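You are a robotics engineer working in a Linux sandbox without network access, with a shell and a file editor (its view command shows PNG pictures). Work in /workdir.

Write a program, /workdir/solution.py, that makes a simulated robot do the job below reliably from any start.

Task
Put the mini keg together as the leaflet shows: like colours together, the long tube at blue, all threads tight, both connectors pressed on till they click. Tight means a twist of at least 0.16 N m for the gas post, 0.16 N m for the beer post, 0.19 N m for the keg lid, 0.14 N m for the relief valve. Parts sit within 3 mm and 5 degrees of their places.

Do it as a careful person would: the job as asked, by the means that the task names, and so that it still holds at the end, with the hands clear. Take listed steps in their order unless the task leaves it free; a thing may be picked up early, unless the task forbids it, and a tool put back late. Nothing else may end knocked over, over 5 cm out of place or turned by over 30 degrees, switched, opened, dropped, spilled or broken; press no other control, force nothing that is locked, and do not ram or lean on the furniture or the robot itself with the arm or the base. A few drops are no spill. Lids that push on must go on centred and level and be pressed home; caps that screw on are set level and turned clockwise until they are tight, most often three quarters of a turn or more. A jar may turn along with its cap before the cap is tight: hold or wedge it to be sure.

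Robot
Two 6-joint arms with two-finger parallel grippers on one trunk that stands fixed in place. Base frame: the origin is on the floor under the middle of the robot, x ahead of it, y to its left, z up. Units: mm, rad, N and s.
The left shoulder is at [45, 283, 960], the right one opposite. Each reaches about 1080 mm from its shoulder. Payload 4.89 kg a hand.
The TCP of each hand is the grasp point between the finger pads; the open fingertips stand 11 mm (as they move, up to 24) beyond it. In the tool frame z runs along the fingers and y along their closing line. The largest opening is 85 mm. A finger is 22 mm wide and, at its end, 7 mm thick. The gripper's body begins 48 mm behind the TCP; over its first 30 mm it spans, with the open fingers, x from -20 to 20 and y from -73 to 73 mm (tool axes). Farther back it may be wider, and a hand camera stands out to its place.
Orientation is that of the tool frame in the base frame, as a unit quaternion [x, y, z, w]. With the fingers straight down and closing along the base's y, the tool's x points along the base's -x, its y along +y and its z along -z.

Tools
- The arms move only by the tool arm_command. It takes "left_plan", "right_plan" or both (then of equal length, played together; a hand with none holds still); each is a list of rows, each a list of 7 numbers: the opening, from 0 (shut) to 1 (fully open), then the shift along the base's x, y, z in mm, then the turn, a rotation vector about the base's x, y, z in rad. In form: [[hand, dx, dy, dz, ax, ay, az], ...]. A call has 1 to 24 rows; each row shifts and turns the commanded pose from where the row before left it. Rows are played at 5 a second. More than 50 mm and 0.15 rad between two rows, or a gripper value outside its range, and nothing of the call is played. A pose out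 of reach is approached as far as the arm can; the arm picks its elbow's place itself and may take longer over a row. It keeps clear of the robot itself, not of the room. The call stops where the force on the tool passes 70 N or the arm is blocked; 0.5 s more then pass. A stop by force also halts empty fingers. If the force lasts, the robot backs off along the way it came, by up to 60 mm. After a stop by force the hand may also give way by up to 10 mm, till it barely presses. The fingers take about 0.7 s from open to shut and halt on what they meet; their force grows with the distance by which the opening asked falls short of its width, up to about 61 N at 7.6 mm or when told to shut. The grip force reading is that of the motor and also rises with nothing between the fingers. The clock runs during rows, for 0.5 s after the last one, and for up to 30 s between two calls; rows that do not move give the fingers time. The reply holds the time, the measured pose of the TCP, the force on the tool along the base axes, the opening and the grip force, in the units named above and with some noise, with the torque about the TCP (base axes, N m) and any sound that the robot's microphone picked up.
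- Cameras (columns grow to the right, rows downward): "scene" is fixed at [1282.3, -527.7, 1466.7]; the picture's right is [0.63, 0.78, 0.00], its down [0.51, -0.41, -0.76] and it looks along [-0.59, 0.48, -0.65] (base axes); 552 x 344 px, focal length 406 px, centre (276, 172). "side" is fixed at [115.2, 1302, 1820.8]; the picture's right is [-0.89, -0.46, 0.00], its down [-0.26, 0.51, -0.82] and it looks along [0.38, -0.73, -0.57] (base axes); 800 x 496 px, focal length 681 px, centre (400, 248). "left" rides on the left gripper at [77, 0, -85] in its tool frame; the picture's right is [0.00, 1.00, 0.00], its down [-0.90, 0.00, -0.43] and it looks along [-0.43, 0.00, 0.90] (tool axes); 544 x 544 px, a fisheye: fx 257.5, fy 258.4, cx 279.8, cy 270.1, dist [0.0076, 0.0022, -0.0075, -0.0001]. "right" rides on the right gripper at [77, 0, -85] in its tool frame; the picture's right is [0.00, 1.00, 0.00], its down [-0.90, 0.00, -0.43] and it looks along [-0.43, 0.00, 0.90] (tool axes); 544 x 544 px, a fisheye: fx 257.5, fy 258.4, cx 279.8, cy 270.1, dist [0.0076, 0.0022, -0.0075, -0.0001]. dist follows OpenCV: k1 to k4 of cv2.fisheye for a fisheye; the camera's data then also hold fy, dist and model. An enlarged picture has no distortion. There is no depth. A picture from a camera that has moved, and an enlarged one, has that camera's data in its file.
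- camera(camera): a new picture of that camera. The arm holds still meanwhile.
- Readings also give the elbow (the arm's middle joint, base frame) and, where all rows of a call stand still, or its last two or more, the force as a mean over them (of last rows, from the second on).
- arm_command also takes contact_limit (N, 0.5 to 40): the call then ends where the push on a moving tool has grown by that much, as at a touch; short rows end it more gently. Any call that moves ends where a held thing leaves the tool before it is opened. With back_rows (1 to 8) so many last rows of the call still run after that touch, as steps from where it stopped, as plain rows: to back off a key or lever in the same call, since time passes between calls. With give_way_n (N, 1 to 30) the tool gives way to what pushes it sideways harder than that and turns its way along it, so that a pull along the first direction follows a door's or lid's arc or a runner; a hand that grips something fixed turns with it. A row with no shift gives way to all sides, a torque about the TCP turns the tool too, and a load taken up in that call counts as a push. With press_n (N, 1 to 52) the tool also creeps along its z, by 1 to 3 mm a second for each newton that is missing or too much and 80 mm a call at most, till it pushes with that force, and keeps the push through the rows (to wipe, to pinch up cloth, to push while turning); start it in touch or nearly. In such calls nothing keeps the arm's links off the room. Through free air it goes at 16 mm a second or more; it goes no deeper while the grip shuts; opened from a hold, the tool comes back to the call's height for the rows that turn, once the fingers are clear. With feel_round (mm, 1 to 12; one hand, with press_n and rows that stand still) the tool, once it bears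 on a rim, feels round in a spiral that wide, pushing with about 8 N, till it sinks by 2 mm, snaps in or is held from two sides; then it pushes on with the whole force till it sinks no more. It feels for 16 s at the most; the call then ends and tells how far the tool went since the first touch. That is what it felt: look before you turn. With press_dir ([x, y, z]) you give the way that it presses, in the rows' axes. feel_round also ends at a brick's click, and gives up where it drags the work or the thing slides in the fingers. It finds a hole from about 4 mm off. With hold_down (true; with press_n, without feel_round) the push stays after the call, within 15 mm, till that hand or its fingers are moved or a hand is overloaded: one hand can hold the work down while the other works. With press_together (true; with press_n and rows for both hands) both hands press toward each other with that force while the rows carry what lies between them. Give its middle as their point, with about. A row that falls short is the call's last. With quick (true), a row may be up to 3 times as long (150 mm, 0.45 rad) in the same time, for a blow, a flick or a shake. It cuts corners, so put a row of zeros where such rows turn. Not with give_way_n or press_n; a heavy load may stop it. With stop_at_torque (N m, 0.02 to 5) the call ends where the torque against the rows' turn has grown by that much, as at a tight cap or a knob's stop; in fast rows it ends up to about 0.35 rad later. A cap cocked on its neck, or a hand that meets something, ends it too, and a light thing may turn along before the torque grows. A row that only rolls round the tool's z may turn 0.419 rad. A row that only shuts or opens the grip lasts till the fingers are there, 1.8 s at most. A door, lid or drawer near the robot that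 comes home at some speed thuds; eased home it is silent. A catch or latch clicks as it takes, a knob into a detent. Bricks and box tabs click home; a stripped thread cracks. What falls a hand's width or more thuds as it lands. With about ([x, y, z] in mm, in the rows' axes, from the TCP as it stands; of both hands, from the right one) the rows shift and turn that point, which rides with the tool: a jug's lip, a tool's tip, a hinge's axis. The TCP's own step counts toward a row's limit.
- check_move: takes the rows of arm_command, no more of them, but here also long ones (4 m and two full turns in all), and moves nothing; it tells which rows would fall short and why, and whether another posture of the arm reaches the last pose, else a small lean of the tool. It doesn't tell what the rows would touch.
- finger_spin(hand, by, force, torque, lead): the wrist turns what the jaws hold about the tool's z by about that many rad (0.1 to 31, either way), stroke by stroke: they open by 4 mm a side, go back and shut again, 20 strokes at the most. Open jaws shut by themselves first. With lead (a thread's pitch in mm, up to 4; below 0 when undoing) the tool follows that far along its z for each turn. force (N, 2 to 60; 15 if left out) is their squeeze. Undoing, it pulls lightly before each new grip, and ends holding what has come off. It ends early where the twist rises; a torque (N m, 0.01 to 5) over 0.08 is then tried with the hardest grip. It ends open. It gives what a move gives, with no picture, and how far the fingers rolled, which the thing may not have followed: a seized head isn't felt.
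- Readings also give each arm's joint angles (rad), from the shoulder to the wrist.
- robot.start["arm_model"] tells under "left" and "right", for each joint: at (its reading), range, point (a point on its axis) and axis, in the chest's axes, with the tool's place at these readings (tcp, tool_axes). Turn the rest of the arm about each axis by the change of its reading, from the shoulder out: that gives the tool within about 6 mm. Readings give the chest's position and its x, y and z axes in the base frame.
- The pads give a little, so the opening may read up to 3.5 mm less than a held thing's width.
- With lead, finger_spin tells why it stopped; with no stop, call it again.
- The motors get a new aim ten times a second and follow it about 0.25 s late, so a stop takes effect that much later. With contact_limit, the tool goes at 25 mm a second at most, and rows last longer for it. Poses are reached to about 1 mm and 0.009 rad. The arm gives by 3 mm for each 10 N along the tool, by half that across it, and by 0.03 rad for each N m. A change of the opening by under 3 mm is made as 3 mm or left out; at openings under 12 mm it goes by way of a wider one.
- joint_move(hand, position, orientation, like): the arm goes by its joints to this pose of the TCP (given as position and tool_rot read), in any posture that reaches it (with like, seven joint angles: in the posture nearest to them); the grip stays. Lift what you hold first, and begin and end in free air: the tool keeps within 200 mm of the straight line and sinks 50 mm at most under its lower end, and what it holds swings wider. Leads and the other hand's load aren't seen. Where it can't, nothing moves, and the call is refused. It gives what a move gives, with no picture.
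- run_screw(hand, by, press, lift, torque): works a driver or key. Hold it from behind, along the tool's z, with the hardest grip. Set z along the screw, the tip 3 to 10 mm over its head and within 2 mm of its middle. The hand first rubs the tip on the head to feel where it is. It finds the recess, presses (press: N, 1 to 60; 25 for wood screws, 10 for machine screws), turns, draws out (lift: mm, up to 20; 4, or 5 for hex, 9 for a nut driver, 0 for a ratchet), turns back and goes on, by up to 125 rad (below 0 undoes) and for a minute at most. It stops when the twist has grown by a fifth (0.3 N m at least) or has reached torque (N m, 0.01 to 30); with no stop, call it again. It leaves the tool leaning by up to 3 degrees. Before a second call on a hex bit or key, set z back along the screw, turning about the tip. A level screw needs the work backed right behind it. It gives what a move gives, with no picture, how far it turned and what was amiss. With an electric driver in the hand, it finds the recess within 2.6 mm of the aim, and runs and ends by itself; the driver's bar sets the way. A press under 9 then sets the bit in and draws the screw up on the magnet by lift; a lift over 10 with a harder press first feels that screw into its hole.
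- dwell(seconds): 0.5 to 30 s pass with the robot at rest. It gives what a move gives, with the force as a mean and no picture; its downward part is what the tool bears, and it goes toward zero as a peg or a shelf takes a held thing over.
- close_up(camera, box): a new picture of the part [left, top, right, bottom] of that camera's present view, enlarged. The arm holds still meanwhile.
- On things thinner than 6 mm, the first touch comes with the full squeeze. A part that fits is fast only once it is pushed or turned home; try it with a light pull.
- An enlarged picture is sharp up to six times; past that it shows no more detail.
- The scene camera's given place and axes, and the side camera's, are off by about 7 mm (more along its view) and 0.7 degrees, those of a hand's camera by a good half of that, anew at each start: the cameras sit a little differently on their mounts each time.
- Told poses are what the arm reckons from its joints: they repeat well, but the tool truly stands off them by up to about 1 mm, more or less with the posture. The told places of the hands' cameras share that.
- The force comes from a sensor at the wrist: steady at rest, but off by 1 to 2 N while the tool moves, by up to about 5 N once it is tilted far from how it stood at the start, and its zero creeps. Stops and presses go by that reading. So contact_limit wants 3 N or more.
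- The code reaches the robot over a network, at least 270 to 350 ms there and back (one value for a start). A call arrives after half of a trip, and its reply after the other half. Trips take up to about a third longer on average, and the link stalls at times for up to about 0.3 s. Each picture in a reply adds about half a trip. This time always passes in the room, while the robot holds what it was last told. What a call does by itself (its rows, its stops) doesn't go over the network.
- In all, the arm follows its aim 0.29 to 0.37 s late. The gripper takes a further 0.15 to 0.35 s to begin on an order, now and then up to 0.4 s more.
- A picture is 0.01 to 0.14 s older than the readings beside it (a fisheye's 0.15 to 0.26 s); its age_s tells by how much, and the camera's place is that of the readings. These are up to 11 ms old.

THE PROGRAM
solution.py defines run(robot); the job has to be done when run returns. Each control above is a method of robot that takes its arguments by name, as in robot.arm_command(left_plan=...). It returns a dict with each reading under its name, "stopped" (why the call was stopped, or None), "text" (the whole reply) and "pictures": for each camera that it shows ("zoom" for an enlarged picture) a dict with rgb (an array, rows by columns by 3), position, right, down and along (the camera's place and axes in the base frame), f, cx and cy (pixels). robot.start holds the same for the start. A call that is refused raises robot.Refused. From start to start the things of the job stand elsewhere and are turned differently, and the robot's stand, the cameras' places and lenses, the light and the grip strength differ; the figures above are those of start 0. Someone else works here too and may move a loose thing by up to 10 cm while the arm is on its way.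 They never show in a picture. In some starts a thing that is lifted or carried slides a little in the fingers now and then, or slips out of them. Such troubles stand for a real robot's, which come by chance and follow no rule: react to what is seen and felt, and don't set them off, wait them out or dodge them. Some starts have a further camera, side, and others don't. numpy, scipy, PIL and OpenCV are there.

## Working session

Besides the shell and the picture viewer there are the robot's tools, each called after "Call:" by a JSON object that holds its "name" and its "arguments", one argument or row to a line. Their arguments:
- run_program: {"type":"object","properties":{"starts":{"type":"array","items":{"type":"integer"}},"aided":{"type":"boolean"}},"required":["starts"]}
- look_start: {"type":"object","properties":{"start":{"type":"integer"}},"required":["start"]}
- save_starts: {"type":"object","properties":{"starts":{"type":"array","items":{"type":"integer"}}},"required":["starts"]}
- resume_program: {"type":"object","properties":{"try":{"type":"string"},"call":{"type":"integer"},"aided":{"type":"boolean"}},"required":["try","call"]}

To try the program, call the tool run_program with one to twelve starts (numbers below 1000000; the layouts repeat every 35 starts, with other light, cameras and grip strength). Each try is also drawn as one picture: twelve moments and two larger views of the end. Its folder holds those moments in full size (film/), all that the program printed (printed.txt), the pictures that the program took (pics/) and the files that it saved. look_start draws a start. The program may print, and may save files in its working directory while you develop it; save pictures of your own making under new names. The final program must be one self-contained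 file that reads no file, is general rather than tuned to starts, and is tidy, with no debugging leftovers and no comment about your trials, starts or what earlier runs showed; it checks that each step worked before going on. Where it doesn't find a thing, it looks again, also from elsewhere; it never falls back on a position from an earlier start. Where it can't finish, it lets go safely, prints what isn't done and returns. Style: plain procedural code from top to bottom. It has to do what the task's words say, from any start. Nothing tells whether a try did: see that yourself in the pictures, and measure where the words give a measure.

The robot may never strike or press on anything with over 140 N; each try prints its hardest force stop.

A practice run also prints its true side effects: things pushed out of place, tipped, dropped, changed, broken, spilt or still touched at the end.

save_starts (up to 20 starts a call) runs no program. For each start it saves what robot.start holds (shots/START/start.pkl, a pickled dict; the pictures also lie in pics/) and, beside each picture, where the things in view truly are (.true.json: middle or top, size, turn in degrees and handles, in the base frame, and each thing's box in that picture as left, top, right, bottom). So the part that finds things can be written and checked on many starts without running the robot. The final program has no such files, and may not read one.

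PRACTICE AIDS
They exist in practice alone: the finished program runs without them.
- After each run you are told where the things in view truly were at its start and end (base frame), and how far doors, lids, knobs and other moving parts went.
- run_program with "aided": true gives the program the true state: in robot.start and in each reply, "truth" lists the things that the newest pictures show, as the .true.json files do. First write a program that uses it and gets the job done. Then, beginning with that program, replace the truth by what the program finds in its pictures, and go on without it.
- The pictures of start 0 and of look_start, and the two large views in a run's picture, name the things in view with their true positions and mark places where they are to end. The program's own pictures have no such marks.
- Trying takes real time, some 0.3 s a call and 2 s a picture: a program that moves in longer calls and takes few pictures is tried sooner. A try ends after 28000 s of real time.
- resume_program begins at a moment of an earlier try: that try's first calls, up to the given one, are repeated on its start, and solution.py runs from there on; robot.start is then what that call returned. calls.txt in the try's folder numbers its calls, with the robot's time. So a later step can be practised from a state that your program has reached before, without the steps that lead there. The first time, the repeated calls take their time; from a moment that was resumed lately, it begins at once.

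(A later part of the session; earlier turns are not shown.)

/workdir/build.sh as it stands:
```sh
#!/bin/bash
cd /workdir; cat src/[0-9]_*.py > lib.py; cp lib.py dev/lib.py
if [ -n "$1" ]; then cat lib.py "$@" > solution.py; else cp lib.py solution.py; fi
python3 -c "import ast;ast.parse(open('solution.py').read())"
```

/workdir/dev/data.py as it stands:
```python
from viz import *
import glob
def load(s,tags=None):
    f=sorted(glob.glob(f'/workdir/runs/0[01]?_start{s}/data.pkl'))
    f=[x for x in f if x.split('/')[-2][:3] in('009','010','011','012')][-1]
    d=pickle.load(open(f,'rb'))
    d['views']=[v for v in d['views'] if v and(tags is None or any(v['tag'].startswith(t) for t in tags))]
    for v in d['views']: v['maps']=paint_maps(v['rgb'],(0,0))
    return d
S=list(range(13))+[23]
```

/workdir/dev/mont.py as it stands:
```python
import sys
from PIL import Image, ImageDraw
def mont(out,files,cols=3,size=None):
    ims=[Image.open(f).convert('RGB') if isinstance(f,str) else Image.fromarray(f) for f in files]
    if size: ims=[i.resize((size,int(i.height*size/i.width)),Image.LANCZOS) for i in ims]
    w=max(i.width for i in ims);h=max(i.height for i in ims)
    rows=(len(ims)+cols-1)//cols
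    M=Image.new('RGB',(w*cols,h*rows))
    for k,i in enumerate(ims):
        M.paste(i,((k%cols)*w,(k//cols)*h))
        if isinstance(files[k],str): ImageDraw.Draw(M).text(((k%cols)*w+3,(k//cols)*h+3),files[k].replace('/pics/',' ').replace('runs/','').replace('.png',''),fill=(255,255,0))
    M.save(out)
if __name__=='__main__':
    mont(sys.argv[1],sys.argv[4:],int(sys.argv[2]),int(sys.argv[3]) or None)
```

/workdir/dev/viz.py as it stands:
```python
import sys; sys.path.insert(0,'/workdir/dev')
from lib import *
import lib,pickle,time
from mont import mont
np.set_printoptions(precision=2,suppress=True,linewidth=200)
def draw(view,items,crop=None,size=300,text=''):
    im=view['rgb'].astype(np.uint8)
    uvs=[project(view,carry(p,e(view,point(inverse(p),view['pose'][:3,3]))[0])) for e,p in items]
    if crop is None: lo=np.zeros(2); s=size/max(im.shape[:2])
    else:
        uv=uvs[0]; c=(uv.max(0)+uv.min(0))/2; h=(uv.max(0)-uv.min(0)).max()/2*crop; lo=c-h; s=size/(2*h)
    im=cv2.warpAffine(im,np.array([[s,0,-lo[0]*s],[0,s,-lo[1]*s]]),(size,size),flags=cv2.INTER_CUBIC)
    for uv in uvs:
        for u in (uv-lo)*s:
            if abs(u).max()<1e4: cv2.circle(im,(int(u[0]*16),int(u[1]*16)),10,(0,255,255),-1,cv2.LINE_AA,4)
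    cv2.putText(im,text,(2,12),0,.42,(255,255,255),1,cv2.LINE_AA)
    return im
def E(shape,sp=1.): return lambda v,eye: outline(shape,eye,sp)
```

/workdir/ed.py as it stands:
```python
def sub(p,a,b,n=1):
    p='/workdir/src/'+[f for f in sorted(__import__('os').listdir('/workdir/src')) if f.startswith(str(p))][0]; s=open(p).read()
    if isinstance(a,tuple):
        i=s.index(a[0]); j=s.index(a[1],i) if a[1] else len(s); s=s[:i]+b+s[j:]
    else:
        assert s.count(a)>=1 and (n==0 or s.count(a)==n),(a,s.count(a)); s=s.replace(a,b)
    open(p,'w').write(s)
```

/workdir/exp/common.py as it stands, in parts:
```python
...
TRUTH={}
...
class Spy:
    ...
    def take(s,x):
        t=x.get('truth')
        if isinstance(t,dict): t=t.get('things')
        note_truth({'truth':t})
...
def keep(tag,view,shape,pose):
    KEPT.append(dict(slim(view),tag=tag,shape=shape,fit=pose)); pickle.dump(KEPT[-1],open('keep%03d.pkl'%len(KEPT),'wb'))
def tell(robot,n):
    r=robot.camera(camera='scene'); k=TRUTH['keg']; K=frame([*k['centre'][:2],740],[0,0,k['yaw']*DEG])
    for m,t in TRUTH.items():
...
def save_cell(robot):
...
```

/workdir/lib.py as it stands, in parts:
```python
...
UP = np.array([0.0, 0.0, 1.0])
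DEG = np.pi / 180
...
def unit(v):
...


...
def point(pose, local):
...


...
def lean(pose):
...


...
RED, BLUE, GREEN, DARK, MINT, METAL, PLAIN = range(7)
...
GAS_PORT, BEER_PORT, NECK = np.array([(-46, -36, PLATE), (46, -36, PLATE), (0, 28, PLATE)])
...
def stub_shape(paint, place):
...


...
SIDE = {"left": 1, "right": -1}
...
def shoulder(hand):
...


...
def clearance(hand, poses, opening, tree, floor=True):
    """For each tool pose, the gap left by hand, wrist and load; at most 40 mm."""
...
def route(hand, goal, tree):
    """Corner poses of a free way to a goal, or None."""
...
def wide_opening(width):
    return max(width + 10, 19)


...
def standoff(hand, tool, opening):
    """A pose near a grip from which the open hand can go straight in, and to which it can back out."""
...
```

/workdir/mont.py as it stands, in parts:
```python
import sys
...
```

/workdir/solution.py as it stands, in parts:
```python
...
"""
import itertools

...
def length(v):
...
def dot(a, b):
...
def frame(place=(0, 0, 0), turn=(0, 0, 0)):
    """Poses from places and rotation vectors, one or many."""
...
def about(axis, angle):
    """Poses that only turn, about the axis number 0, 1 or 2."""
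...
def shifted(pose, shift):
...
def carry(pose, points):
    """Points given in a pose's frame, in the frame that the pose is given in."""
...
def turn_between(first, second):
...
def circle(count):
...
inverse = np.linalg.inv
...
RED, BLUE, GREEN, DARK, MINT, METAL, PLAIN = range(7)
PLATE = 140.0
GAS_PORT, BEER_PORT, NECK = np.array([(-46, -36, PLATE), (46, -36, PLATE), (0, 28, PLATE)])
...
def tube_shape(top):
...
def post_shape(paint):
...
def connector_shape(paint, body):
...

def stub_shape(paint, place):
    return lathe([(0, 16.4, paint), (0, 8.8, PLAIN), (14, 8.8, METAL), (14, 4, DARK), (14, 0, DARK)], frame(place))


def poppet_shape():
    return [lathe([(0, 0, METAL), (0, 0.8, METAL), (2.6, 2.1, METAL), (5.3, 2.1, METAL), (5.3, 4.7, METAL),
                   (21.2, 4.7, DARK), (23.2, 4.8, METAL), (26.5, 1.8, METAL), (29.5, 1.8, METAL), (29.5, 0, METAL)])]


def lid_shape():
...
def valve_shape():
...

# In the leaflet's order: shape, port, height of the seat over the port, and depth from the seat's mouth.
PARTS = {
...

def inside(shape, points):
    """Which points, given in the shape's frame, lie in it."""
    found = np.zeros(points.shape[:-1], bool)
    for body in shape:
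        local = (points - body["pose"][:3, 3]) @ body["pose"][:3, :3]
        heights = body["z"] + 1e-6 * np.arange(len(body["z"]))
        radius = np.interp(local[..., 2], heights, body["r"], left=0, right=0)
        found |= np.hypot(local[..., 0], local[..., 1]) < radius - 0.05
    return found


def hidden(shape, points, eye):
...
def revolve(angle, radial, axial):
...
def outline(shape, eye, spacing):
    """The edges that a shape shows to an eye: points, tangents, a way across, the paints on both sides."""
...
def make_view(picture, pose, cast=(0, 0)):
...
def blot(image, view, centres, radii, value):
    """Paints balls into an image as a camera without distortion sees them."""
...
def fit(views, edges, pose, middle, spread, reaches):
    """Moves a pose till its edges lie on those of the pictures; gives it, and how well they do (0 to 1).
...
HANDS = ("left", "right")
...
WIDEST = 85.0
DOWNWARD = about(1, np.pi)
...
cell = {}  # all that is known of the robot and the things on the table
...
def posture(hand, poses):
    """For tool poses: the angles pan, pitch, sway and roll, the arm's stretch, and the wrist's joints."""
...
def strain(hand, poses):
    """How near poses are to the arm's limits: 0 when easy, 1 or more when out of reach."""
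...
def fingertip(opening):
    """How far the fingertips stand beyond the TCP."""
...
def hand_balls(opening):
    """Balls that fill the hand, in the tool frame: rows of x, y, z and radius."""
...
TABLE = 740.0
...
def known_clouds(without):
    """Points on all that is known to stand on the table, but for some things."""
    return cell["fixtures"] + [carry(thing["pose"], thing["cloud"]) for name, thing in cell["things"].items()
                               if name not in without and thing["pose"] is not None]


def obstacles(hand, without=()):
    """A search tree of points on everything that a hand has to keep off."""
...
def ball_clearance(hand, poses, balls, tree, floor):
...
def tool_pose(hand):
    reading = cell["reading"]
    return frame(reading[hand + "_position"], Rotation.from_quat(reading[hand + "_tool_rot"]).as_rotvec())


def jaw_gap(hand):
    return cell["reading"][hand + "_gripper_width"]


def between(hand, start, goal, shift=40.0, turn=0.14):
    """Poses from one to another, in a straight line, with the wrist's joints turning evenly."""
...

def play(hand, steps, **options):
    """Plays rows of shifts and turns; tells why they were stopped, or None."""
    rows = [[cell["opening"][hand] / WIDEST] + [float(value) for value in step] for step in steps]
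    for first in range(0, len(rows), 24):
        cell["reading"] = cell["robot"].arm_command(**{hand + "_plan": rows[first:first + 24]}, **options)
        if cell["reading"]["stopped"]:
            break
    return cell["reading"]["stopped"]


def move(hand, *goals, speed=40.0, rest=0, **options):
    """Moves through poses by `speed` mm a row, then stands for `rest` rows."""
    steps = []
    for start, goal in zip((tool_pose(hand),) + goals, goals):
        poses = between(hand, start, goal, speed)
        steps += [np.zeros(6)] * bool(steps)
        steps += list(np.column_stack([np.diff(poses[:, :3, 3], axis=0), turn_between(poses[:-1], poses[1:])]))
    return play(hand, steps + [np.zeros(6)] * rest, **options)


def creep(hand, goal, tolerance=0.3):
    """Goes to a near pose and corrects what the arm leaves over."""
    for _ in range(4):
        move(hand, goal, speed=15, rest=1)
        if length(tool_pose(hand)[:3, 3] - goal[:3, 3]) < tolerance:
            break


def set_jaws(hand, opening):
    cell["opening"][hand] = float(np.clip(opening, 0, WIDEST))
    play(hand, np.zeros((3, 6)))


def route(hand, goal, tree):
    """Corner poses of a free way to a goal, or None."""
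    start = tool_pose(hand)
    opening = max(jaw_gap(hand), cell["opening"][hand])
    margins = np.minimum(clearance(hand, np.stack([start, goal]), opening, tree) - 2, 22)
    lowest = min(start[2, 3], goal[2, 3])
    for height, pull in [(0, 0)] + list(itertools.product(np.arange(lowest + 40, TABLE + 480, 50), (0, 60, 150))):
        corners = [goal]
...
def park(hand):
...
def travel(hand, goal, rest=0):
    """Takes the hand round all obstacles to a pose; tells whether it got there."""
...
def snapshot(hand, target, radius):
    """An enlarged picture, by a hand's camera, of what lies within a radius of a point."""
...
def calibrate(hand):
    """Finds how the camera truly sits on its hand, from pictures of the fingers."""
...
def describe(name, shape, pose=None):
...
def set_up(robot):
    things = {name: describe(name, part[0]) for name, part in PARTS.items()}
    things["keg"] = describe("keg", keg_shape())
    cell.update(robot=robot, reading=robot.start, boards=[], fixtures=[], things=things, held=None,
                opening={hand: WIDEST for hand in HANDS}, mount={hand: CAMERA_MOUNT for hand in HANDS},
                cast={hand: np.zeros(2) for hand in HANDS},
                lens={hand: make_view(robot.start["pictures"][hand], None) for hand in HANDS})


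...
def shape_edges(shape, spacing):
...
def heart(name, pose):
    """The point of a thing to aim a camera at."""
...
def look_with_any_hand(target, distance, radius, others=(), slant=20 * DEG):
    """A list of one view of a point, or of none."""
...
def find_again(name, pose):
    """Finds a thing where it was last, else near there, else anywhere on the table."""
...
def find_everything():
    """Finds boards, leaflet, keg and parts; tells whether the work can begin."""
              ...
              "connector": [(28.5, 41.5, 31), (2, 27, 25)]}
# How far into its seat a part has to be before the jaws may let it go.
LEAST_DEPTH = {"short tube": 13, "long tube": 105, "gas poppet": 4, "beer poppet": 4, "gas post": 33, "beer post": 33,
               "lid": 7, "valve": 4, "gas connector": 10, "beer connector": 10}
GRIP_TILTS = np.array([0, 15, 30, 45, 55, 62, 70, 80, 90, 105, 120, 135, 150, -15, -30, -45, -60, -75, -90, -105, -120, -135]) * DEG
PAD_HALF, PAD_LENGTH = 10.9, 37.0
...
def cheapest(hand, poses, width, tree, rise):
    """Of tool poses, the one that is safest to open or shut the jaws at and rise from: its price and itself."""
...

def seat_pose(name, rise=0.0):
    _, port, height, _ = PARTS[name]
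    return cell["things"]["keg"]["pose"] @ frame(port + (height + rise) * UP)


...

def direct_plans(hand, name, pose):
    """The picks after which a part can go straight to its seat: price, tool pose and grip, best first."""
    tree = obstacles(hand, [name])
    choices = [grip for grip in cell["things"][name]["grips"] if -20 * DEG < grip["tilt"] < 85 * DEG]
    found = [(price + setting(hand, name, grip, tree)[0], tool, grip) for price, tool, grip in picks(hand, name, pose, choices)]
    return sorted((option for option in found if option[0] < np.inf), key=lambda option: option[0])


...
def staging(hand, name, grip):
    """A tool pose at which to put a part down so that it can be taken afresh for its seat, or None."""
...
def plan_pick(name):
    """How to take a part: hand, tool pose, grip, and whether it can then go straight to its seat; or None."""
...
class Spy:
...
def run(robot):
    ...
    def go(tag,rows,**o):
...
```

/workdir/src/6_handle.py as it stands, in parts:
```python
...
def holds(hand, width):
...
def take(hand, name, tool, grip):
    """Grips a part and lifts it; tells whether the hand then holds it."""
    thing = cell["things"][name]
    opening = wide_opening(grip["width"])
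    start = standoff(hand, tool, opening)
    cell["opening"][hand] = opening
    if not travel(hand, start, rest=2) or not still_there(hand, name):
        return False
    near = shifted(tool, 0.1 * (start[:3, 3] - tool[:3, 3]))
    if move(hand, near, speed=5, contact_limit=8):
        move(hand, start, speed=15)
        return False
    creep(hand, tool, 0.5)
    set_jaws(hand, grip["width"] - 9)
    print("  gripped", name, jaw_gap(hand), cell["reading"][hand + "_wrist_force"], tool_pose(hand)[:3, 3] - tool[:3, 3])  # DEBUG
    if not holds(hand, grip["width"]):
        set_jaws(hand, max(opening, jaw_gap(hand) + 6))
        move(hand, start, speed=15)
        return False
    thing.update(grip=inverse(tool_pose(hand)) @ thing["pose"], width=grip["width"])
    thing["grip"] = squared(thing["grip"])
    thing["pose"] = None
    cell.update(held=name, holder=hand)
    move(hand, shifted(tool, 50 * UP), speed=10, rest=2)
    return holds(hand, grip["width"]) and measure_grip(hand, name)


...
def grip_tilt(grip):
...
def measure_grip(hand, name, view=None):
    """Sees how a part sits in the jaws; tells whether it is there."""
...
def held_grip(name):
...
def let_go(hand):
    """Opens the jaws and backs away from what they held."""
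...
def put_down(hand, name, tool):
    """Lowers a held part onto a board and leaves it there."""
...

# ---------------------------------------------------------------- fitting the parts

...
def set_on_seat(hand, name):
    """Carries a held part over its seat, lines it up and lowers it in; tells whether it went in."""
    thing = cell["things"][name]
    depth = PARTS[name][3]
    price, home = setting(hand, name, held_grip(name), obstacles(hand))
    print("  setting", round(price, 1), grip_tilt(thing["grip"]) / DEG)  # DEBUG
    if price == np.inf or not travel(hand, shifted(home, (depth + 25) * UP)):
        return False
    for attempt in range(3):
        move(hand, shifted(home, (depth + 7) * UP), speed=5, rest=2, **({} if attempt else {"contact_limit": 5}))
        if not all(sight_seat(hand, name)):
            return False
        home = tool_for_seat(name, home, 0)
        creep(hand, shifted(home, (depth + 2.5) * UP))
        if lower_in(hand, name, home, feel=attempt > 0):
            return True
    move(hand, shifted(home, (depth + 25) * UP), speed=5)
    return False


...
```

```bash
cd /workdir && sed -E 's/.*o85.0 \[([^]]*)\].*p\[([^]]*)\].*/\1 => \2/' runs/020_start0/calls.log | tr '\n' ';'
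```

```text
225. 180. 0. => 759.2 -107.3 1050.9; 0.1 -0.1 0.4 => 759.2 -107.4 1051.2; 0.1 -0.3 0.2 => 759.2 -107.4 1051.2; 0.3 0.2 -0.2 => 759.8 -107.9 1050.8;-0.4 -0.2 0.  => 759.8 -107.9 1050.9;-0.4 -0. -0.2 => 758.8 -107.4 1051.1;-0.6 -0.5 -0.3 => 758.5 -108.2 1051.0; 0.3 0.7 -0.1 => 759.0 -107.3 1051.0; 0.7 -0.3 0.2 => 759.6 -107.9 1050.9; 0.6 0.1 -0.5 => 759.8 -108.1 1050.1;-0.7 -0.3 0.2 => 759.8 -108.0 1050.1;-1.5 -0.3 -0.2 => 758.1 -107.9 1050.1;1.2 0.5 0.8 => 759.0 -107.3 1050.9;-1. -0.2 1.1 => 758.2 -107.9 1052.1; 0.9 -0.8 0.9 => 758.9 -108.6 1053.1;1.3 0.7 0.3 => 760.3 -108.4 1053.2;-0.3 1.5 2.  => 760.2 -107.1 1055.2;2. 1.5 0.4 => 762.2 -104.7 1056.2;-2.2 -0. 1.2 => 759.5 -105.1 1057.3;-2.3 0.7 0.8 => 757.5 -104.7 1058.0; 1.1 -1.9 -1.1 => 759.1 -105.9 1057.3;-1. -2.7 4.1 => 757.4 -108.9 1061.0;-3.8 2.5 -2.  => 753.7 -107.0 1058.7;3.7 3.1 1.5 => 757.7 -103.2 1060.3;-4.8 0.1 1.5 => 752.9 -103.4 1061.9; 2.3 -1.4 4.2 => 754.7 -104.8 1066.3;-9.1 -4.5 6.4 => 745.7 -109.5 1072.1; 0.3 11.9 1.1 => 745.9 -97.9 1073.2;-5.8 -3.4 -9.9 => 740.5 -100.8 1064.2;-10. 4.9 4.5 => 730.6 -95.7 1068.1; 6.9 -4. 9.  => 736.7 -99.4 1077.8;-0.1 0.6 0.  => 736.7 -99.4 1077.3;-0.3 -0.5 0.  => 736.9 -99.4 1077.1;0.1 0.6 0.  => 736.9 -99.4 1077.0; 0.2 -0.6 0.  => 736.8 -99.3 1077.1;-0.4 -0.4 0.  => 736.7 -99.3 1077.1;0.3 0.5 0.  => 736.7 -99.3 1077.0;-0.1 -0.6 6.  => 737.4 -100.2 1083.1; 0. 0. -6. => 737.5 -100.0 1076.9; 0.3 -0.5 6.  => 736.9 -100.8 1083.5; 0. 0. -6. => 736.9 -101.0 1077.4;-0.5 0.4 6.  => 736.2 -99.9 1083.5; 0. 0. -6. => 736.9 -100.5 1077.3;-0.6 0.1 6.  => 735.9 -99.9 1083.2; 0. 0. -6. => 736.1 -99.8 1076.9;0. 0. 0. => 736.1 -99.8 1077.1;0. 0. 0. => 736.1 -99.8 1077.1;0. 0. 0. => 736.1 -99.8 1077.1;0. 0. 0. => 736.1 -99.8 1077.1;0. 0. 0. => 736.1 -99.8 1077.1;0. 0. 0. => 736.1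 -99.8 1077.1;0. 0. 0. => 736.1 -99.8 1077.1;0. 0. 0. => 736.0 -99.9 1077.1;0. 0. 0. => 736.0 -99.9 1077.2;0. 0. 4. => 736.2 -99.7 1081.7;0. 0. 4. => 735.8 -99.8 1085.5;0. 0. 4. => 736.0 -99.9 1089.4;
```

```bash
cd /workdir; cat > dev/t1.py <<'E'
from viz import *
import glob
gs=[v for v in (pickle.load(open(f,'rb')) for f in sorted(glob.glob('/workdir/runs/012_start0/keep*.pkl'))) if 'long' in v['tag']]
print([v['tag'] for v in gs])
p=pickle.load(open('/workdir/runs/019_start0/keep001.pkl','rb'))
K=gs[1]['fit']; m=point(K,BEER_PORT+14*UP)
ims=[]
for v in gs:
    if v['tag'].startswith('grip'):
        t=p['tool']@v['fit']; print(t[:3,3]-m,lean(t)/DEG)
        ims.append(draw(p,[(E([stub_shape(BLUE,BEER_PORT)]),K),(E(v['shape'],1),t)],0.8,380))
print(point(p['fit'],BEER_PORT+14*UP)-m, unit(m-p['pose'][:3,3]))
mont('/workdir/pics/m.png',ims[:4],4)
E
cd dev; rm -f ../pics/m.png; python3 t1.py
```

```text
['grip long tube', 'seat long tube', 'seat long tube', 'grip long tube', 'seat long tube', 'seat long tube', 'grip long tube', 'seat long tube', 'seat long tube', 'grip long tube']
[ 2.63 -1.03 -0.93] 1.12364945473893
[ 1.58 -0.46 -1.21] 0.6962462613441164
[ 1.    0.79 -1.27] 0.7255527802491967
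[ 2.08  1.31 -0.75] 1.1118218714510446
[-0.04 -0.68  0.01] [ 0.17 -0.08 -0.98]
```

View /workdir/pics/m.png

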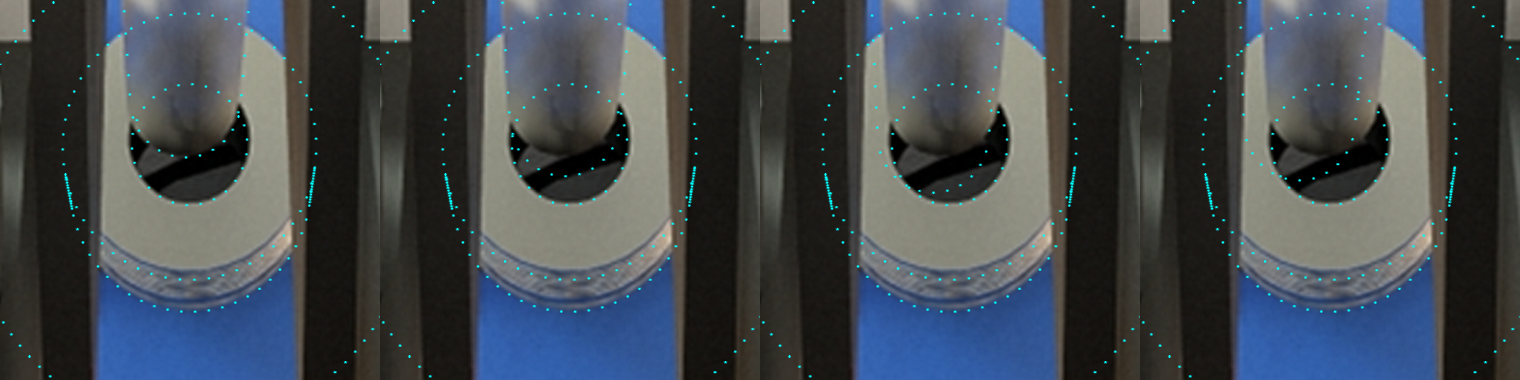

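```bash
cd /workdir && cat ed.py && cat > /tmp/e.py <<'E'
import sys; sys.path.insert(0,'/workdir')
from ed import sub
sub(1,("def stub_shape","def poppet_shape"),"")
sub(1,("# In the leaflet's order","def inside"),'''# A part's shape and port, and four heights of its lower end over the keg's plate: where it
# first meets its seat, from where it may be let go, where it then rests, and where it ends.
Part = collections.namedtuple("Part", "shape port mouth safe loose home")
PARTS = {
    "short tube": Part(tube_shape(43), GAS_PORT, 14, 1, -26, -26),
    "long tube": Part(tube_shape(141), BEER_PORT, 14, -91, -124, -124),
    "gas poppet": Part(poppet_shape(), GAS_PORT, 17, 12.7, 11.7, 11.7),
    "beer poppet": Part(poppet_shape(), BEER_PORT, 17, 12.7, 11.7, 11.7),
    "gas post": Part(post_shape(RED), GAS_PORT, 41.5, 8.5, 6.5, 2),
    "beer post": Part(post_shape(BLUE), BEER_PORT, 41.5, 8.5, 6.5, 2),
    "lid": Part(lid_shape(), NECK, 14, 10, 7, 2),
    "valve": Part(valve_shape(), NECK, 32, 28, 26, 22),
    "gas connector": Part(connector_shape(RED, METAL), GAS_PORT, 45, 36, 30, 24),
    "beer connector": Part(connector_shape(BLUE, DARK), BEER_PORT, 45, 36, 30, 24),
}


''')
sub(1,"import itertools","import collections\nimport itertools")
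sub(3,("def play(","def set_jaws"),'''def play(hand, steps, **options):
    """Plays rows of shifts and turns; tells why they were stopped, or None."""
    rows = [[cell["opening"][hand] / WIDEST] + [float(value) for value in step] for step in steps]
    for first in range(0, len(rows), 24):
        cell["reading"] = cell["robot"].arm_command(**{hand + "_plan": rows[first:first + 24]}, **options)
        if cell["reading"]["stopped"]:
            cell["aim"][hand] = tool_pose(hand)
            break
    return cell["reading"]["stopped"]


def move(hand, *goals, speed=40.0, rest=0, **options):
    """Moves through poses by `speed` mm a row, then stands for `rest` rows.

    The arm turns in steps of about a degree, so turns count from the last aim, not from the reading.
    """
    here, steps = tool_pose(hand), []
    if length(turn_between(here, cell["aim"][hand])) < 0.03:
        here[:3, :3] = cell["aim"][hand][:3, :3]
    for start, goal in zip((here,) + goals, goals):
        poses = between(hand, start, goal, speed)
        steps += [np.zeros(6)] * bool(steps)
        steps += list(np.column_stack([np.diff(poses[:, :3, 3], axis=0), turn_between(poses[:-1], poses[1:])]))
    cell["aim"][hand] = goals[-1]
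    return play(hand, steps + [np.zeros(6)] * rest, **options)


def nudge(hand, shift, speed=15.0, rest=0, **options):
    """Shifts the tool without turning it."""
    count = int(length(shift) / speed) + 1
    return play(hand, [np.append(shift / count, np.zeros(3))] * count + [np.zeros(6)] * rest, **options)


def steer(hand, spot, target):
    """Shifts the tool till a spot that rides with it is as near a target as the arm's steps allow."""
    for tolerance in (0.4, 0.55, 0.7, 0.8):
        miss = target - point(tool_pose(hand), spot)
        if length(miss[:2]) < tolerance and abs(miss[2]) < tolerance + 0.15:
            break
        nudge(hand, miss, speed=5, rest=1)


''')
sub(3,"""                lens={hand: make_view(robot.start["pictures"][hand], None) for hand in HANDS})""","""                lens={hand: make_view(robot.start["pictures"][hand], None) for hand in HANDS})
    cell["aim"] = {hand: tool_pose(hand) for hand in HANDS}""")
sub(3,"describe(name, part[0])","describe(name, part.shape)")
sub(5,("# How far into its seat","GRIP_TILTS"),"")
sub(5,("def seat_pose","def direct_plans"),'''def seat_pose(name, height):
    return cell["things"]["keg"]["pose"] @ frame(PARTS[name].port + height * UP)


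def setting(hand, name, grip, tree):
    """The best way to set a part on its seat with a grip: the price, and the tool's pose when it may let go."""
    part = PARTS[name]
    poses = seat_pose(name, part.safe) @ about(2, circle(36)) @ inverse(grip["pose"])
    price, tool = cheapest(hand, poses, grip["width"], tree, part.mouth - part.safe + 25)
    tip_hidden = cell["things"][name]["kind"] in ("tube", "poppet") and abs(grip["tilt"] - 33 * DEG) < 17 * DEG
    price += tip_hidden * (4 if name.endswith("tube") else 0.7)
    return price + 0.5 * abs(grip["tilt"]) + 2 * (grip["tilt"] < -5 * DEG), tool


''')
sub(6,"    creep(hand, tool, 0.5)\n","""    tips = fingertip(grip["width"]) * UP
    steer(hand, tips, point(tool, tips))
""")
sub(6,"    move(hand, shifted(tool, 50 * UP), speed=10, rest=2)\n","    nudge(hand, 50 * UP, speed=10, rest=2)\n")
s=open('/workdir/src/6_handle.py').read()
s=s[:s.index("# ---------------------------------------------------------------- fitting the parts")].rstrip()+"\n"
open('/workdir/src/6_handle.py','w').write(s)
E
python3 /tmp/e.py && cat > src/7_seat.py <<'E'


# ---------------------------------------------------------------- setting the parts on their seats

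def sight_keg(hand, name):
    """Measures where the keg stands, by the hand that is over a part's seat; tells whether it is seen."""
    keg, part = cell["things"]["keg"], PARTS[name]
    views = [snapshot(hand, seat_pose(name, min(part.mouth, 28))[:3, 3], 40), snapshot(hand, heart("keg", keg["pose"]), 80)]
    shape = keg["shape"] if cell["held"] else keg_with(name, cell["things"][name]["pose"])
    spread = np.array([3, 3, 0.15, 1e-4, 1e-4, 0.03])
    pose, match = fit(views, shape_edges(shape, 1.2), keg["pose"], part.port, spread, (4, 2, 1, 0.6))
    print("  keg", round(match, 2), point(pose, part.port) - point(keg["pose"], part.port))  # DEBUG
    [keep("seat " + name, view, shape, pose) for view in views]  # DEBUG
    if match > 0.15:
        keg["pose"] = pose
    return match > 0.15


def held_height(hand, name):
    return (tool_pose(hand) @ cell["things"][name]["grip"])[2, 3] - seat_pose(name, 0)[2, 3]


def tool_over_seat(name, tool, height):
    """The tool pose, near a given one, that holds a part upright at a height over its port."""
    grip = cell["things"][name]["grip"]
    pose = tool @ grip
    upright = frame(turn=unit(np.cross(pose[:3, 2], UP)) * lean(pose)) @ pose
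    upright[:3, 3] = seat_pose(name, height)[:3, 3]
    return upright @ inverse(grip)


def lower_in(hand, name):
    """Lowers a part as far as seat and fingers allow, trying round about if it catches; tells whether it is in."""
    thing, part = cell["things"][name], PARTS[name]
    heights = np.arange(part.safe, part.loose - 3.1, -0.5)
    tools = shifted(tool_pose(hand), np.outer(heights - held_height(hand, name), UP))
    free = ball_clearance(hand, tools, hand_balls(thing["width"]), obstacles(hand), False) > 2.2
    lowest = heights[max(np.argmin(np.append(free, False)) - 1, 0)]
    entered = max(lowest, part.mouth - 8) if thing["kind"] == "tube" else lowest
    height = part.mouth + 3
    for offset in np.concatenate([np.zeros((1, 3)), revolve(circle(6), 1.4, 0)]):
        steer(hand, thing["grip"][:3, 3], seat_pose(name, height)[:3, 3] + offset)
        stopped = nudge(hand, (entered - held_height(hand, name)) * UP, speed=1.2, contact_limit=4)
        if not stopped and entered > lowest:
            axis = (tool_pose(hand) @ thing["grip"])[:3, 2]
            nudge(hand, (lowest - held_height(hand, name)) * axis, speed=3, contact_limit=8)
        height = held_height(hand, name)
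        print("  lowered", name, bool(stopped), round(lowest, 1), (tool_pose(hand) @ thing["grip"])[:3, 3] - seat_pose(name, 0)[:3, 3], round(lean(tool_pose(hand) @ thing["grip"]) / DEG, 1))  # DEBUG
        if not holds(hand, thing["width"]):
            return False
        if height < part.safe + 1.5:
            return True
        nudge(hand, 3 * UP)
        height += 3
    return False


def set_on_seat(hand, name):
    """Carries a held part over its seat, lines it up and lowers it in; tells whether it went in.

    The grip is measured beside the seat, where the seat's edges cannot be taken for the part's.
    """
    thing, part = cell["things"][name], PARTS[name]
    price, tool = setting(hand, name, held_grip(name), obstacles(hand))
    print("  setting", round(price, 1), grip_tilt(thing["grip"]) / DEG)  # DEBUG
    above = tool_over_seat(name, tool, part.mouth + 25)
    beside = shifted(above, np.copysign(22, dot(tool[:3, 1], tool_pose(hand)[:3, 3] - tool[:3, 3])) * tool[:3, 1])
    if price == np.inf or not travel(hand, beside, rest=2) or not holds(hand, thing["width"]) or not measure_grip(hand, name):
        return False
    move(hand, tool_over_seat(name, tool, part.mouth + 25), speed=10)
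    nudge(hand, -18 * UP, speed=5, rest=2, contact_limit=5)
    seen = sight_keg(hand, name)
    if seen and lower_in(hand, name):
        return True
    nudge(hand, (part.mouth + 25 - held_height(hand, name)) * UP, speed=5)
    if not seen:
        find_keg_again()
    return False


def find_keg_again():
    keg = cell["things"]["keg"]
    if not find_again("keg", keg["pose"]):
        raise GivingUp("the keg cannot be found")


def keg_with(name, pose):
    """The keg's shape with a part on it."""
    keg = cell["things"]["keg"]
    return keg["shape"] + [dict(body, pose=inverse(keg["pose"]) @ pose @ body["pose"]) for body in PARTS[name].shape]


def see_on_seat(name, poses):
    """Measures a part on the keg from two sides, given poses it may have; gives its pose on the keg, or None."""
    thing, keg = cell["things"][name], cell["things"]["keg"]
    thing["pose"] = poses[-1]
    target = seat_pose(name, max(PARTS[name].loose + thing["shape"][0]["z"].max() - 25, 12))[:3, 3]
    views = look_with_any_hand(target, 200, 55, slant=40 * DEG)
    views += look_with_any_hand(target, 200, 55, views, slant=30 * DEG)
    bare = [dict(view, free=view["free"].copy()) for view in views]
    for view in bare:
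        cloud = carry(poses[0], thing["cloud"])
        blot(view["free"], view, cloud[cloud[:, 2] > TABLE + PLATE], 2, 0)
    trials = inverse(keg["pose"]) @ poses
    spread = np.array([3, 3, 1, 1e-4, 1e-4, 0.03])
    keg_pose, keg_match = fit(bare, shape_edges(keg["shape"], 1.2), keg["pose"], PARTS[name].port, spread, (4, 2, 1, 0.6))

    def edges(_, eye):
        columns = outline(thing["shape"], eye, 0.8)
        seen = ~hidden(keg["shape"], carry(trials[0], columns[0]), point(trials[0], eye))
        return [column[seen] for column in columns]

    spread = np.array([1, 1, 4, 0.08, 0.08, 0.2])
    fits = [fit(views, edges, keg_pose @ trial, heart(name, np.eye(4)), spread, (3, 1.5, 0.7)) for trial in trials]
    pose, match = max(fits, key=lambda found: found[1])
    on_keg = inverse(keg_pose) @ pose
    print("  on seat", name, round(keg_match, 2), keg_pose[:3, 3] - keg["pose"][:3, 3], round(match, 2), on_keg[:3, 3] - PARTS[name].port, round(lean(pose) / DEG, 1), (turn_between(np.eye(4), on_keg)[2] / DEG).round(1))  # DEBUG
    [keep("on " + name, view, thing["shape"], pose) for view in views]  # DEBUG
    tell(cell["robot"], name)  # DEBUG
    if keg_match > 0.15:
        keg["pose"] = shifted(keg_pose, (keg["pose"][2, 3] - keg_pose[2, 3]) * UP)
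    thing["pose"] = keg["pose"] @ on_keg
    return on_keg if min(keg_match, match) > 0.15 else None
E
cat > src/8_fasten.py <<'E'


# ---------------------------------------------------------------- fastening

# For a grip from above: a part's width, and the height of the fingertips over its lower end.
TOP_GRIPS = {"post": (27.4, 3.5), "lid": (57.8, 5), "valve": (25.2, 12), "connector": (25, 15.5)}
# A thread's lead, and the twist in N m at which it counts as tight.
THREADS = {"post": (1.5, 0.16), "lid": (2.0, 0.19), "valve": (1.5, 0.14)}


def reach_from_above(name, yaws):
    """Puts an open hand, from straight above, round a part that stands on its seat; gives the hand, or None."""
    thing = cell["things"][name]
    width, tips = TOP_GRIPS[thing["kind"]]
    height = thing["pose"][2, 3] - seat_pose(name, 0)[2, 3] + tips
    tools = seat_pose(name, height + fingertip(width)) @ about(2, yaws) @ DOWNWARD
    hand = min(HANDS, key=lambda side: strain(side, tools).min() + 1e-4 * length(tools[0, :3, 3] - tool_pose(side)[:3, 3]))
    tool = tools[np.argmin(abs(posture(hand, tools)[0][:, 3]))]
    rise = thing["shape"][0]["z"].max() - tips + 14
    cell["opening"][hand] = width + 14
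    if not travel(hand, shifted(tool, rise * UP), rest=2) or not sight_keg(hand, name):
        return None
    steer(hand, fingertip(width) * UP, seat_pose(name, height + rise - 4)[:3, 3])
    if nudge(hand, (4 - rise) * UP, speed=5, contact_limit=6):
        back_off(hand)
        return None
    return hand


def back_off(hand):
    set_jaws(hand, max(cell["opening"][hand], jaw_gap(hand) + 12))
    nudge(hand, 55 * UP, speed=10)


def twist(hand):
    """The torque, in N m, with which something resists a clockwise turn of the tool."""
    return cell["reading"][hand + "_wrist_torque"][2]


def screw_down(name):
    """Runs a part down its thread and tightens it; tells whether the twist was reached.

    While it tightens, the hand also presses the keg onto the table, so that it cannot turn along.
    """
    kind = cell["things"][name]["kind"]
    lead, tight = THREADS[kind]
    hand = reach_from_above(name, circle(12))
    if hand is None:
        return False
    cell["reading"] = cell["robot"].finger_spin(hand=hand, by=25, lead=lead)
    tell(cell["robot"], name)  # DEBUG
    set_jaws(hand, jaw_gap(hand))
    idle = twist(hand)
    set_jaws(hand, TOP_GRIPS[kind][0] - 12)
    play(hand, np.zeros((8, 6)), press_n=10, hold_down=True)
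    for _ in range(12):
        play(hand, [np.append(np.zeros(3), -DEG * UP), np.zeros(6)])
        if twist(hand) - idle > 1.5 * tight:
            break
    reached = twist(hand) - idle
    print("  twist", name, round(reached, 2))  # DEBUG
    cell["aim"][hand] = tool_pose(hand)
    back_off(hand)
    return reached > 1.25 * tight


def press_on(name, yaw):
    """Turns a connector's barb to where the leaflet shows it and presses it on; tells whether it clicked."""
    hand = reach_from_above(name, yaw + np.array([-0.5, 0.5]) * np.pi)
    if hand is None:
        return False
    set_jaws(hand, 13)
    tool = tool_pose(hand)
    move(hand, frame(tool[:3, 3], -yaw * UP) @ frame(-tool[:3, 3]) @ tool)
    clicked = False
    for force in (15, 30, 42, 52):
        play(hand, np.zeros((10, 6)), press_n=force)
        clicked = "click" in str(cell["reading"].get("heard"))
        print("  pressed", force, clicked)  # DEBUG
        if clicked:
            break
    back_off(hand)
    return clicked
E
cat > exp/e1.py <<'E'
class GivingUp(Exception): pass
def main(robot):
    set_up(robot); t0=time.time()
    for h in HANDS: park(h); calibrate(h)
    print(find_everything(),robot.n,time.time()-t0); save_cell(robot)
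    k=tuple(int(x) for x in TRUTH['keg']['centre'][:2]); print(k)
    todo={(779,29):['lid','valve','long tube'],(812,-16):['long tube','gas post','gas connector'],(803,40):['beer post','beer connector','lid']}.get(k,['lid','valve'])
    for n in todo:
        for k in range(4):
            print(n,robot.n,round(time.time()-t0)); th=cell['things'][n]
            if not find_again(n,th['pose']): print('lost'); return
            plan=plan_pick(n)
            if plan is None: print('no plan'); return
            hand,tool,grip,direct=plan; print('  plan',hand,round(grip['tilt']/DEG),grip['width'],round(grip['price'],1),direct)
            if not take(hand,n,tool,grip):
                print('take failed')
                if cell['held']: return
                continue
            if direct: break
            put_down(hand,n,staging(hand,n,held_grip(n)))
        if not set_on_seat(hand,n): print('set failed'); return
        let_go(hand); kind=th['kind']; P=PARTS[n]
        at=lambda hs,yaw=0:np.array([seat_pose(n,x)@about(2,yaw) for x in hs])
        yaw=turn_between(cell['things']['keg']['pose'],th['pose'])[2]
        k=see_on_seat(n,at(P.loose+np.array([0,-3,3]),yaw)); save_cell(robot)
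        if kind in THREADS: print(screw_down(n))
        if kind=='connector': print(press_on(n,turn_between(np.eye(4),k)[2]))
        if kind in TOP_GRIPS: see_on_seat(n,at(P.home+np.array([0,-3,3])))
        cell['things']['keg']=describe('keg',keg_with(n,th['pose']),cell['things']['keg']['pose']); th['pose']=None; save_cell(robot)
    for h in HANDS: park(h)
E
./build.sh exp/common.py exp/e1.py; python3 -m pyflakes solution.py 2>/dev/null | head; python3 -c "import solution"; grep -n -E "creep|LEAST|PARTS\[name\]\[" solution.py
```

```text
def sub(p,a,b,n=1):
    p='/workdir/src/'+[f for f in sorted(__import__('os').listdir('/workdir/src')) if f.startswith(str(p))][0]; s=open(p).read()
    if isinstance(a,tuple):
        i=s.index(a[0]); j=s.index(a[1],i) if a[1] else len(s); s=s[:i]+b+s[j:]
    else:
        assert s.count(a)>=1 and (n==0 or s.count(a)==n),(a,s.count(a)); s=s.replace(a,b)
    open(p,'w').write(s)
```

```bash
cd /workdir && cat > dev/fake.py <<'E'
# smoke test: python3 dev/fake.py RUN/cellNNNN.pkl  (ideal arm, perception stubbed)
import sys,os,pickle,copy; sys.path.insert(0,'/workdir'); os.makedirs('/tmp/fk',exist_ok=True); os.chdir('/tmp/fk')
import solution as S, numpy as np
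from scipy.spatial.transform import Rotation as R
saved=pickle.load(open('/workdir/runs/'+sys.argv[1],'rb'))
class Fake:
    class Refused(Exception): pass
    def __init__(s):
        s.start=pickle.load(open('/workdir/shots/0/start.pkl','rb')); s.r={k:v for k,v in s.start.items() if k!='pictures'}; s.r.update(stopped=None,text='',heard='click'); s.t=0
    def arm_command(s,**a):
        for h in S.HANDS:
            rows=a.get(h+'_plan') or []; assert len(rows)<=24
            for r in rows:
                r=np.array(r); assert np.linalg.norm(r[1:4])<=50 and np.linalg.norm(r[4:])<=.15,r
                s.r[h+'_position']=list(s.r[h+'_position']+r[1:4]); s.r[h+'_tool_rot']=list((R.from_rotvec(r[4:])*R.from_quat(s.r[h+'_tool_rot'])).as_quat())
                w=r[0]*85; near=[x for x in (7.7,9.4,17,27.4,57.8,25.2,16,31,25) if abs(max(x-9,0)-w)<.01]; s.r[h+'_gripper_width']=near[0] if near else w
                s.t=(s.t+.1) if abs(r[6]+S.DEG)<1e-6 else 0 if r[1:4].any() else s.t; s.r[h+'_wrist_torque']=[0,0,s.t]
            s.r['time_s']+=len(rows)*.2+.45
        return dict(s.r)
    def finger_spin(s,**a): return dict(s.r,stopped='it turns too hard',**{'fingers rolled':18})
    def dwell(s,**a): return dict(s.r)
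    def camera(s,camera): return {'pictures':{camera:s.start['pictures'][camera]}}
    def close_up(s,camera,box):
        p=S.tool_pose(camera)@S.CAMERA_MOUNT
        return {'pictures':{'zoom':dict(rgb=np.full((64,64,3),99,np.uint8),position=p[:3,3],right=p[:3,0],down=p[:3,1],along=p[:3,2],f=99,cx=32,cy=32)}}
def find_everything():
    S.cell.update(boards=saved['boards'],fixtures=saved['fixtures'])
    for n,t in saved['things'].items(): S.cell['things'][n]['pose']=t['pose']
    return True
def find_again(n,p,*a): S.cell['things'][n]['pose']=p; return True
S.fit=lambda views,edges,pose,*a,**k:([edges(v,np.array([100.,50,200])) for v in views[:1]] and pose,.35)
S.calibrate=lambda h:True; S.find_everything=find_everything; S.find_again=find_again; S.still_there=lambda *a:True
S.keep=S.tell=S.save_cell=lambda *a:None
np.set_printoptions(precision=2,suppress=True,linewidth=200)
if hasattr(S,'TRUTH'):
    S.TRUTH['keg']={'centre':[float(x) for x in sys.argv[2:4]] or [0,0]}; S.main(S.Spy(Fake()))
else: S.run(Fake())
print('sim time',S.cell['reading']['time_s'])
E
export OMP_NUM_THREADS=1 OPENBLAS_NUM_THREADS=1; ls runs/012_start6 | grep cell; (python3 dev/fake.py 012_start0/cell0079.pkl 779 29 2>&1 | grep -v -E "in hand|keg |gripped" | cut -c1-150 > /tmp/a.txt &  python3 dev/fake.py 012_start6/cell0086.pkl 812 -16 2>&1 | grep -v -E "in hand|keg |gripped" | cut -c1-150 > /tmp/b.txt; wait); cat /tmp/a.txt /tmp/b.txt
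```

```text
cell0086.pkl
cell0115.pkl
True 2 0.010290145874023438
(779, 29)
lid 2 0
  plan left 0 57.8 0.7 True
  setting 0.6 8.429217615283802e-15
  lowered lid False 4.0 [-0.03  0.04  4.  ] 0.0
  on seat lid 0.35 [0. 0. 0.] 0.35 [0. 0. 7.] 0.2 -50.0
  twist lid 0.3
True
  on seat lid 0.35 [0. 0. 0.] 0.35 [0. 0. 2.] 0.2 0.0
valve 40 3
  plan right -120 25.2 0.7 False
take failed
valve 41 7
  plan right -120 25.2 0.7 False
take failed
valve 41 12
  plan right -120 25.2 0.7 False
take failed
valve 41 15
  plan right -120 25.2 0.7 False
take failed
Traceback (most recent call last):
  File "/workdir/dev/fake.py", line 36, in <module>
    S.TRUTH['keg']={'centre':[float(x) for x in sys.argv[2:4]] or [0,0]}; S.main(S.Spy(Fake()))
                                                                          ~~~~~~^^^^^^^^^^^^^^^
  File "/workdir/solution.py", line 1684, in main
    if not set_on_seat(hand,n): print('set failed'); return
           ~~~~~~~~~~~^^^^^^^^
  File "/workdir/solution.py", line 1464, in set_on_seat
    price, tool = setting(hand, name, held_grip(name), obstacles(hand))
                                      ~~~~~~~~~^^^^^^
  File "/workdir/solution.py", line 1381, in held_grip
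    return {"pose": thing["grip"], "width": thing["width"], "tilt": grip_tilt(thing["grip"])}
                    ~~~~~^^^^^^^^
KeyError: 'grip'
True 2 0.02267932891845703
(812, -16)
long tube 2 0
  plan right 62 7.7 0.6 True
  setting 1.5 62.00000000000005
  lowered long tube False -94.0 [ -0.05  -0.04 -94.  ] 0.0
  on seat long tube 0.35 [0. 0. 0.] 0.35 [   0.   -0. -124.] 0.2 30.0
gas post 24 4
  plan left 62 27.4 0.7 True
  setting 1.5 62.000000000000036
  lowered gas post False 3.5 [-0.14 -0.1   3.5 ] 0.0
  on seat gas post 0.35 [0. 0. 0.] 0.35 [ 0.  -0.   6.5] 0.2 -50.0
  twist gas post 0.3
True
  on seat gas post 0.35 [0. 0. 0.] 0.35 [ 0. -0.  2.] 0.2 0.0
gas connector 65 6
  plan right 80 31 0.6 True
  setting 2.3 80.0
  lowered gas connector False 27.0 [-0.15 -0.11 27.  ] 0.0
  on seat gas connector 0.35 [0. 0. 0.] 0.35 [ 0.  0. 30.] 0.2 140.0
  pressed 15 True
True
  on seat gas connector 0.35 [0. 0. 0.] 0.35 [ 0.  0. 24.] 0.2 0.0
sim time 194.79999999999987
```

```bash
cd /workdir && cat dev/p1.py; cat > dev/t2.py <<'E'
from viz import *
class R: start=pickle.load(open('/workdir/shots/0/start.pkl','rb'))
set_up(R); cell.update(pickle.load(open('/workdir/runs/012_start0/cell0079.pkl','rb')))
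for h in HANDS: cell['reading'][h+'_position']=list(shoulder(h)+(380,20*SIDE[h],150))
h,tool,grip,d=plan_pick('valve'); print(cell['things']['valve']['pose'],tool,sep='\n')
o=wide_opening(grip['width']); s=standoff(h,tool,o); print(s[:3,3]-tool[:3,3],strain(h,tool),strain(h,s),posture(h,s)[:2],clearance(h,s,o,obstacles(h)),clearance(h,s,85,obstacles(h)))
for z in range(0,300,40): print(z,strain(h,shifted(s,z*UP)).round(2),clearance(h,shifted(s,z*UP),85,obstacles(h)).round(1),clearance(h,shifted(s,z*UP),o,obstacles(h)).round(1))
E
cd dev; python3 t2.py
```

```text
from data import *
import types
P=pickle.load(open('poses.pkl','rb'))
def setup(s):
    poses,b,f,st=P[s]; set_up(types.SimpleNamespace(start=st)); cell.update(boards=b,fixtures=f)
    for h in HANDS: st[h+'_position']=shoulder(h)+(380,20*SIDE[h],150)
    for n in poses: cell['things'][n]['pose']=poses[n]
def mount(n):
    k=cell['things']['keg']; rel=inverse(k['pose'])@seat_pose(n)
    cell['things']['keg']=describe('keg',k['shape']+[dict(b,pose=rel@b['pose']) for b in PARTS[n][0]],k['pose']); cell['things'][n]['pose']=None
def one(s):
    setup(s); out=[]
    for n in PARTS:
        t0=time.time(); r=plan_pick(n)
        if r is None: out.append(f'{n}: NONE')
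        else:
            h,tool,g,direct=r; pr=direct_plans(h,n,cell['things'][n]['pose'])
            out.append(f"{n[0]}{n.split()[-1][:3]}:{h[0]}{g['tilt']/DEG:.0f}/{g['width']:.0f} {pr[0][0] if pr else 99:.1f}{'' if direct else ' STAGE'} {time.time()-t0:.0f}s")
        mount(n)
    return f'{s} '+' | '.join(out)
if __name__=='__main__':
    import multiprocessing as mp; cv2.setNumThreads(1)
    for o in mp.Pool(2).imap(one,[int(a) for a in sys.argv[1:]] or S): print(o,flush=True)
[[  -1.     -0.      0.    956.74]
 [   0.      1.      0.   -271.12]
 [  -0.      0.     -1.    766.01]
 [   0.      0.      0.      1.  ]]
[[   0.1     0.98    0.18  953.49]
 [   0.49   -0.21    0.85 -286.53]
 [   0.87    0.     -0.5   762.24]
 [   0.      0.      0.      1.  ]]
[ -8.06 -38.14  22.48] 0.7049410685596763 0.6920092751194445 (array([-0.29,  0.14,  1.04,  1.41]), np.float64(740.5503994262789)) 23.419523886162892 15.908212519686824
0 0.69 15.9 23.4
40 0.69 22.7 37.2
80 0.69 20.3 34.0
120 0.69 24.5 40.0
160 0.69 40.0 40.0
200 0.69 40.0 40.0
240 0.69 40.0 40.0
280 0.69 40.0 40.0
```

```bash
cd /workdir && cat >> dev/t2.py <<'E'
print(route(h,s,obstacles(h)) is None)
st=tool_pose(h)
for z in (0,150,300):
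    P=np.concatenate([between(h,st,shifted(s,z*UP),15,.12)]); print(strain(h,P).max().round(2),clearance(h,P,85,obstacles(h)).round(0)[::3])
print(cell['things']['keg']['pose'])
E
cd dev; python3 t2.py | tail -8; cd ..; sed -i 's/^S.keep=S.tell/_r=S.route\ndef route(h,g,t):\n    c=_r(h,g,t)\n    if c is None: print("NO ROUTE",h,S.tool_pose(h)[:3,3],S.posture(h,S.tool_pose(h))[0],S.strain(h,S.tool_pose(h)),g[:3,3],S.posture(h,g)[0],S.strain(h,g),S.clearance(h,np.stack([S.tool_pose(h),g]),S.jaw_gap(h),t),S.jaw_gap(h))\n    return c\nS.route=route\nS.keep=S.tell/' dev/fake.py; python3 dev/fake.py 012_start0/cell0079.pkl 779 29 2>&1 | grep "NO ROUTE" | head -2
```

```text
True
0.69 [40. 40. 40. 40. 40. 40. 40. 40. 40. 40. 21. 26. 23.  4.]
0.69 [40. 40. 40. 40. 40. 40. 40. 40. 40. 40. 40. 40. 35.]
0.69 [40. 40. 40. 40. 40. 40. 40. 40. 40. 40. 40. 40.]
[[  0.77  -0.64  -0.   778.68]
 [  0.64   0.77   0.    27.35]
 [ -0.    -0.     1.   739.45]
 [  0.     0.     0.     1.  ]]
NO ROUTE right [ 440.1 -440.1 1109.9] [-0.41 -0.    0.   -0.41] -0.0 [ 945.44 -324.67  784.72] [-0.29  0.14  1.04  1.41] 0.6920092751194445 [40.   15.91] 85.0
NO ROUTE right [ 440.1 -440.1 1109.9] [-0.41 -0.    0.   -0.41] -0.0 [ 945.44 -324.67  784.72] [-0.29  0.14  1.04  1.41] 0.6920092751194445 [40.   15.91] 85.0
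```

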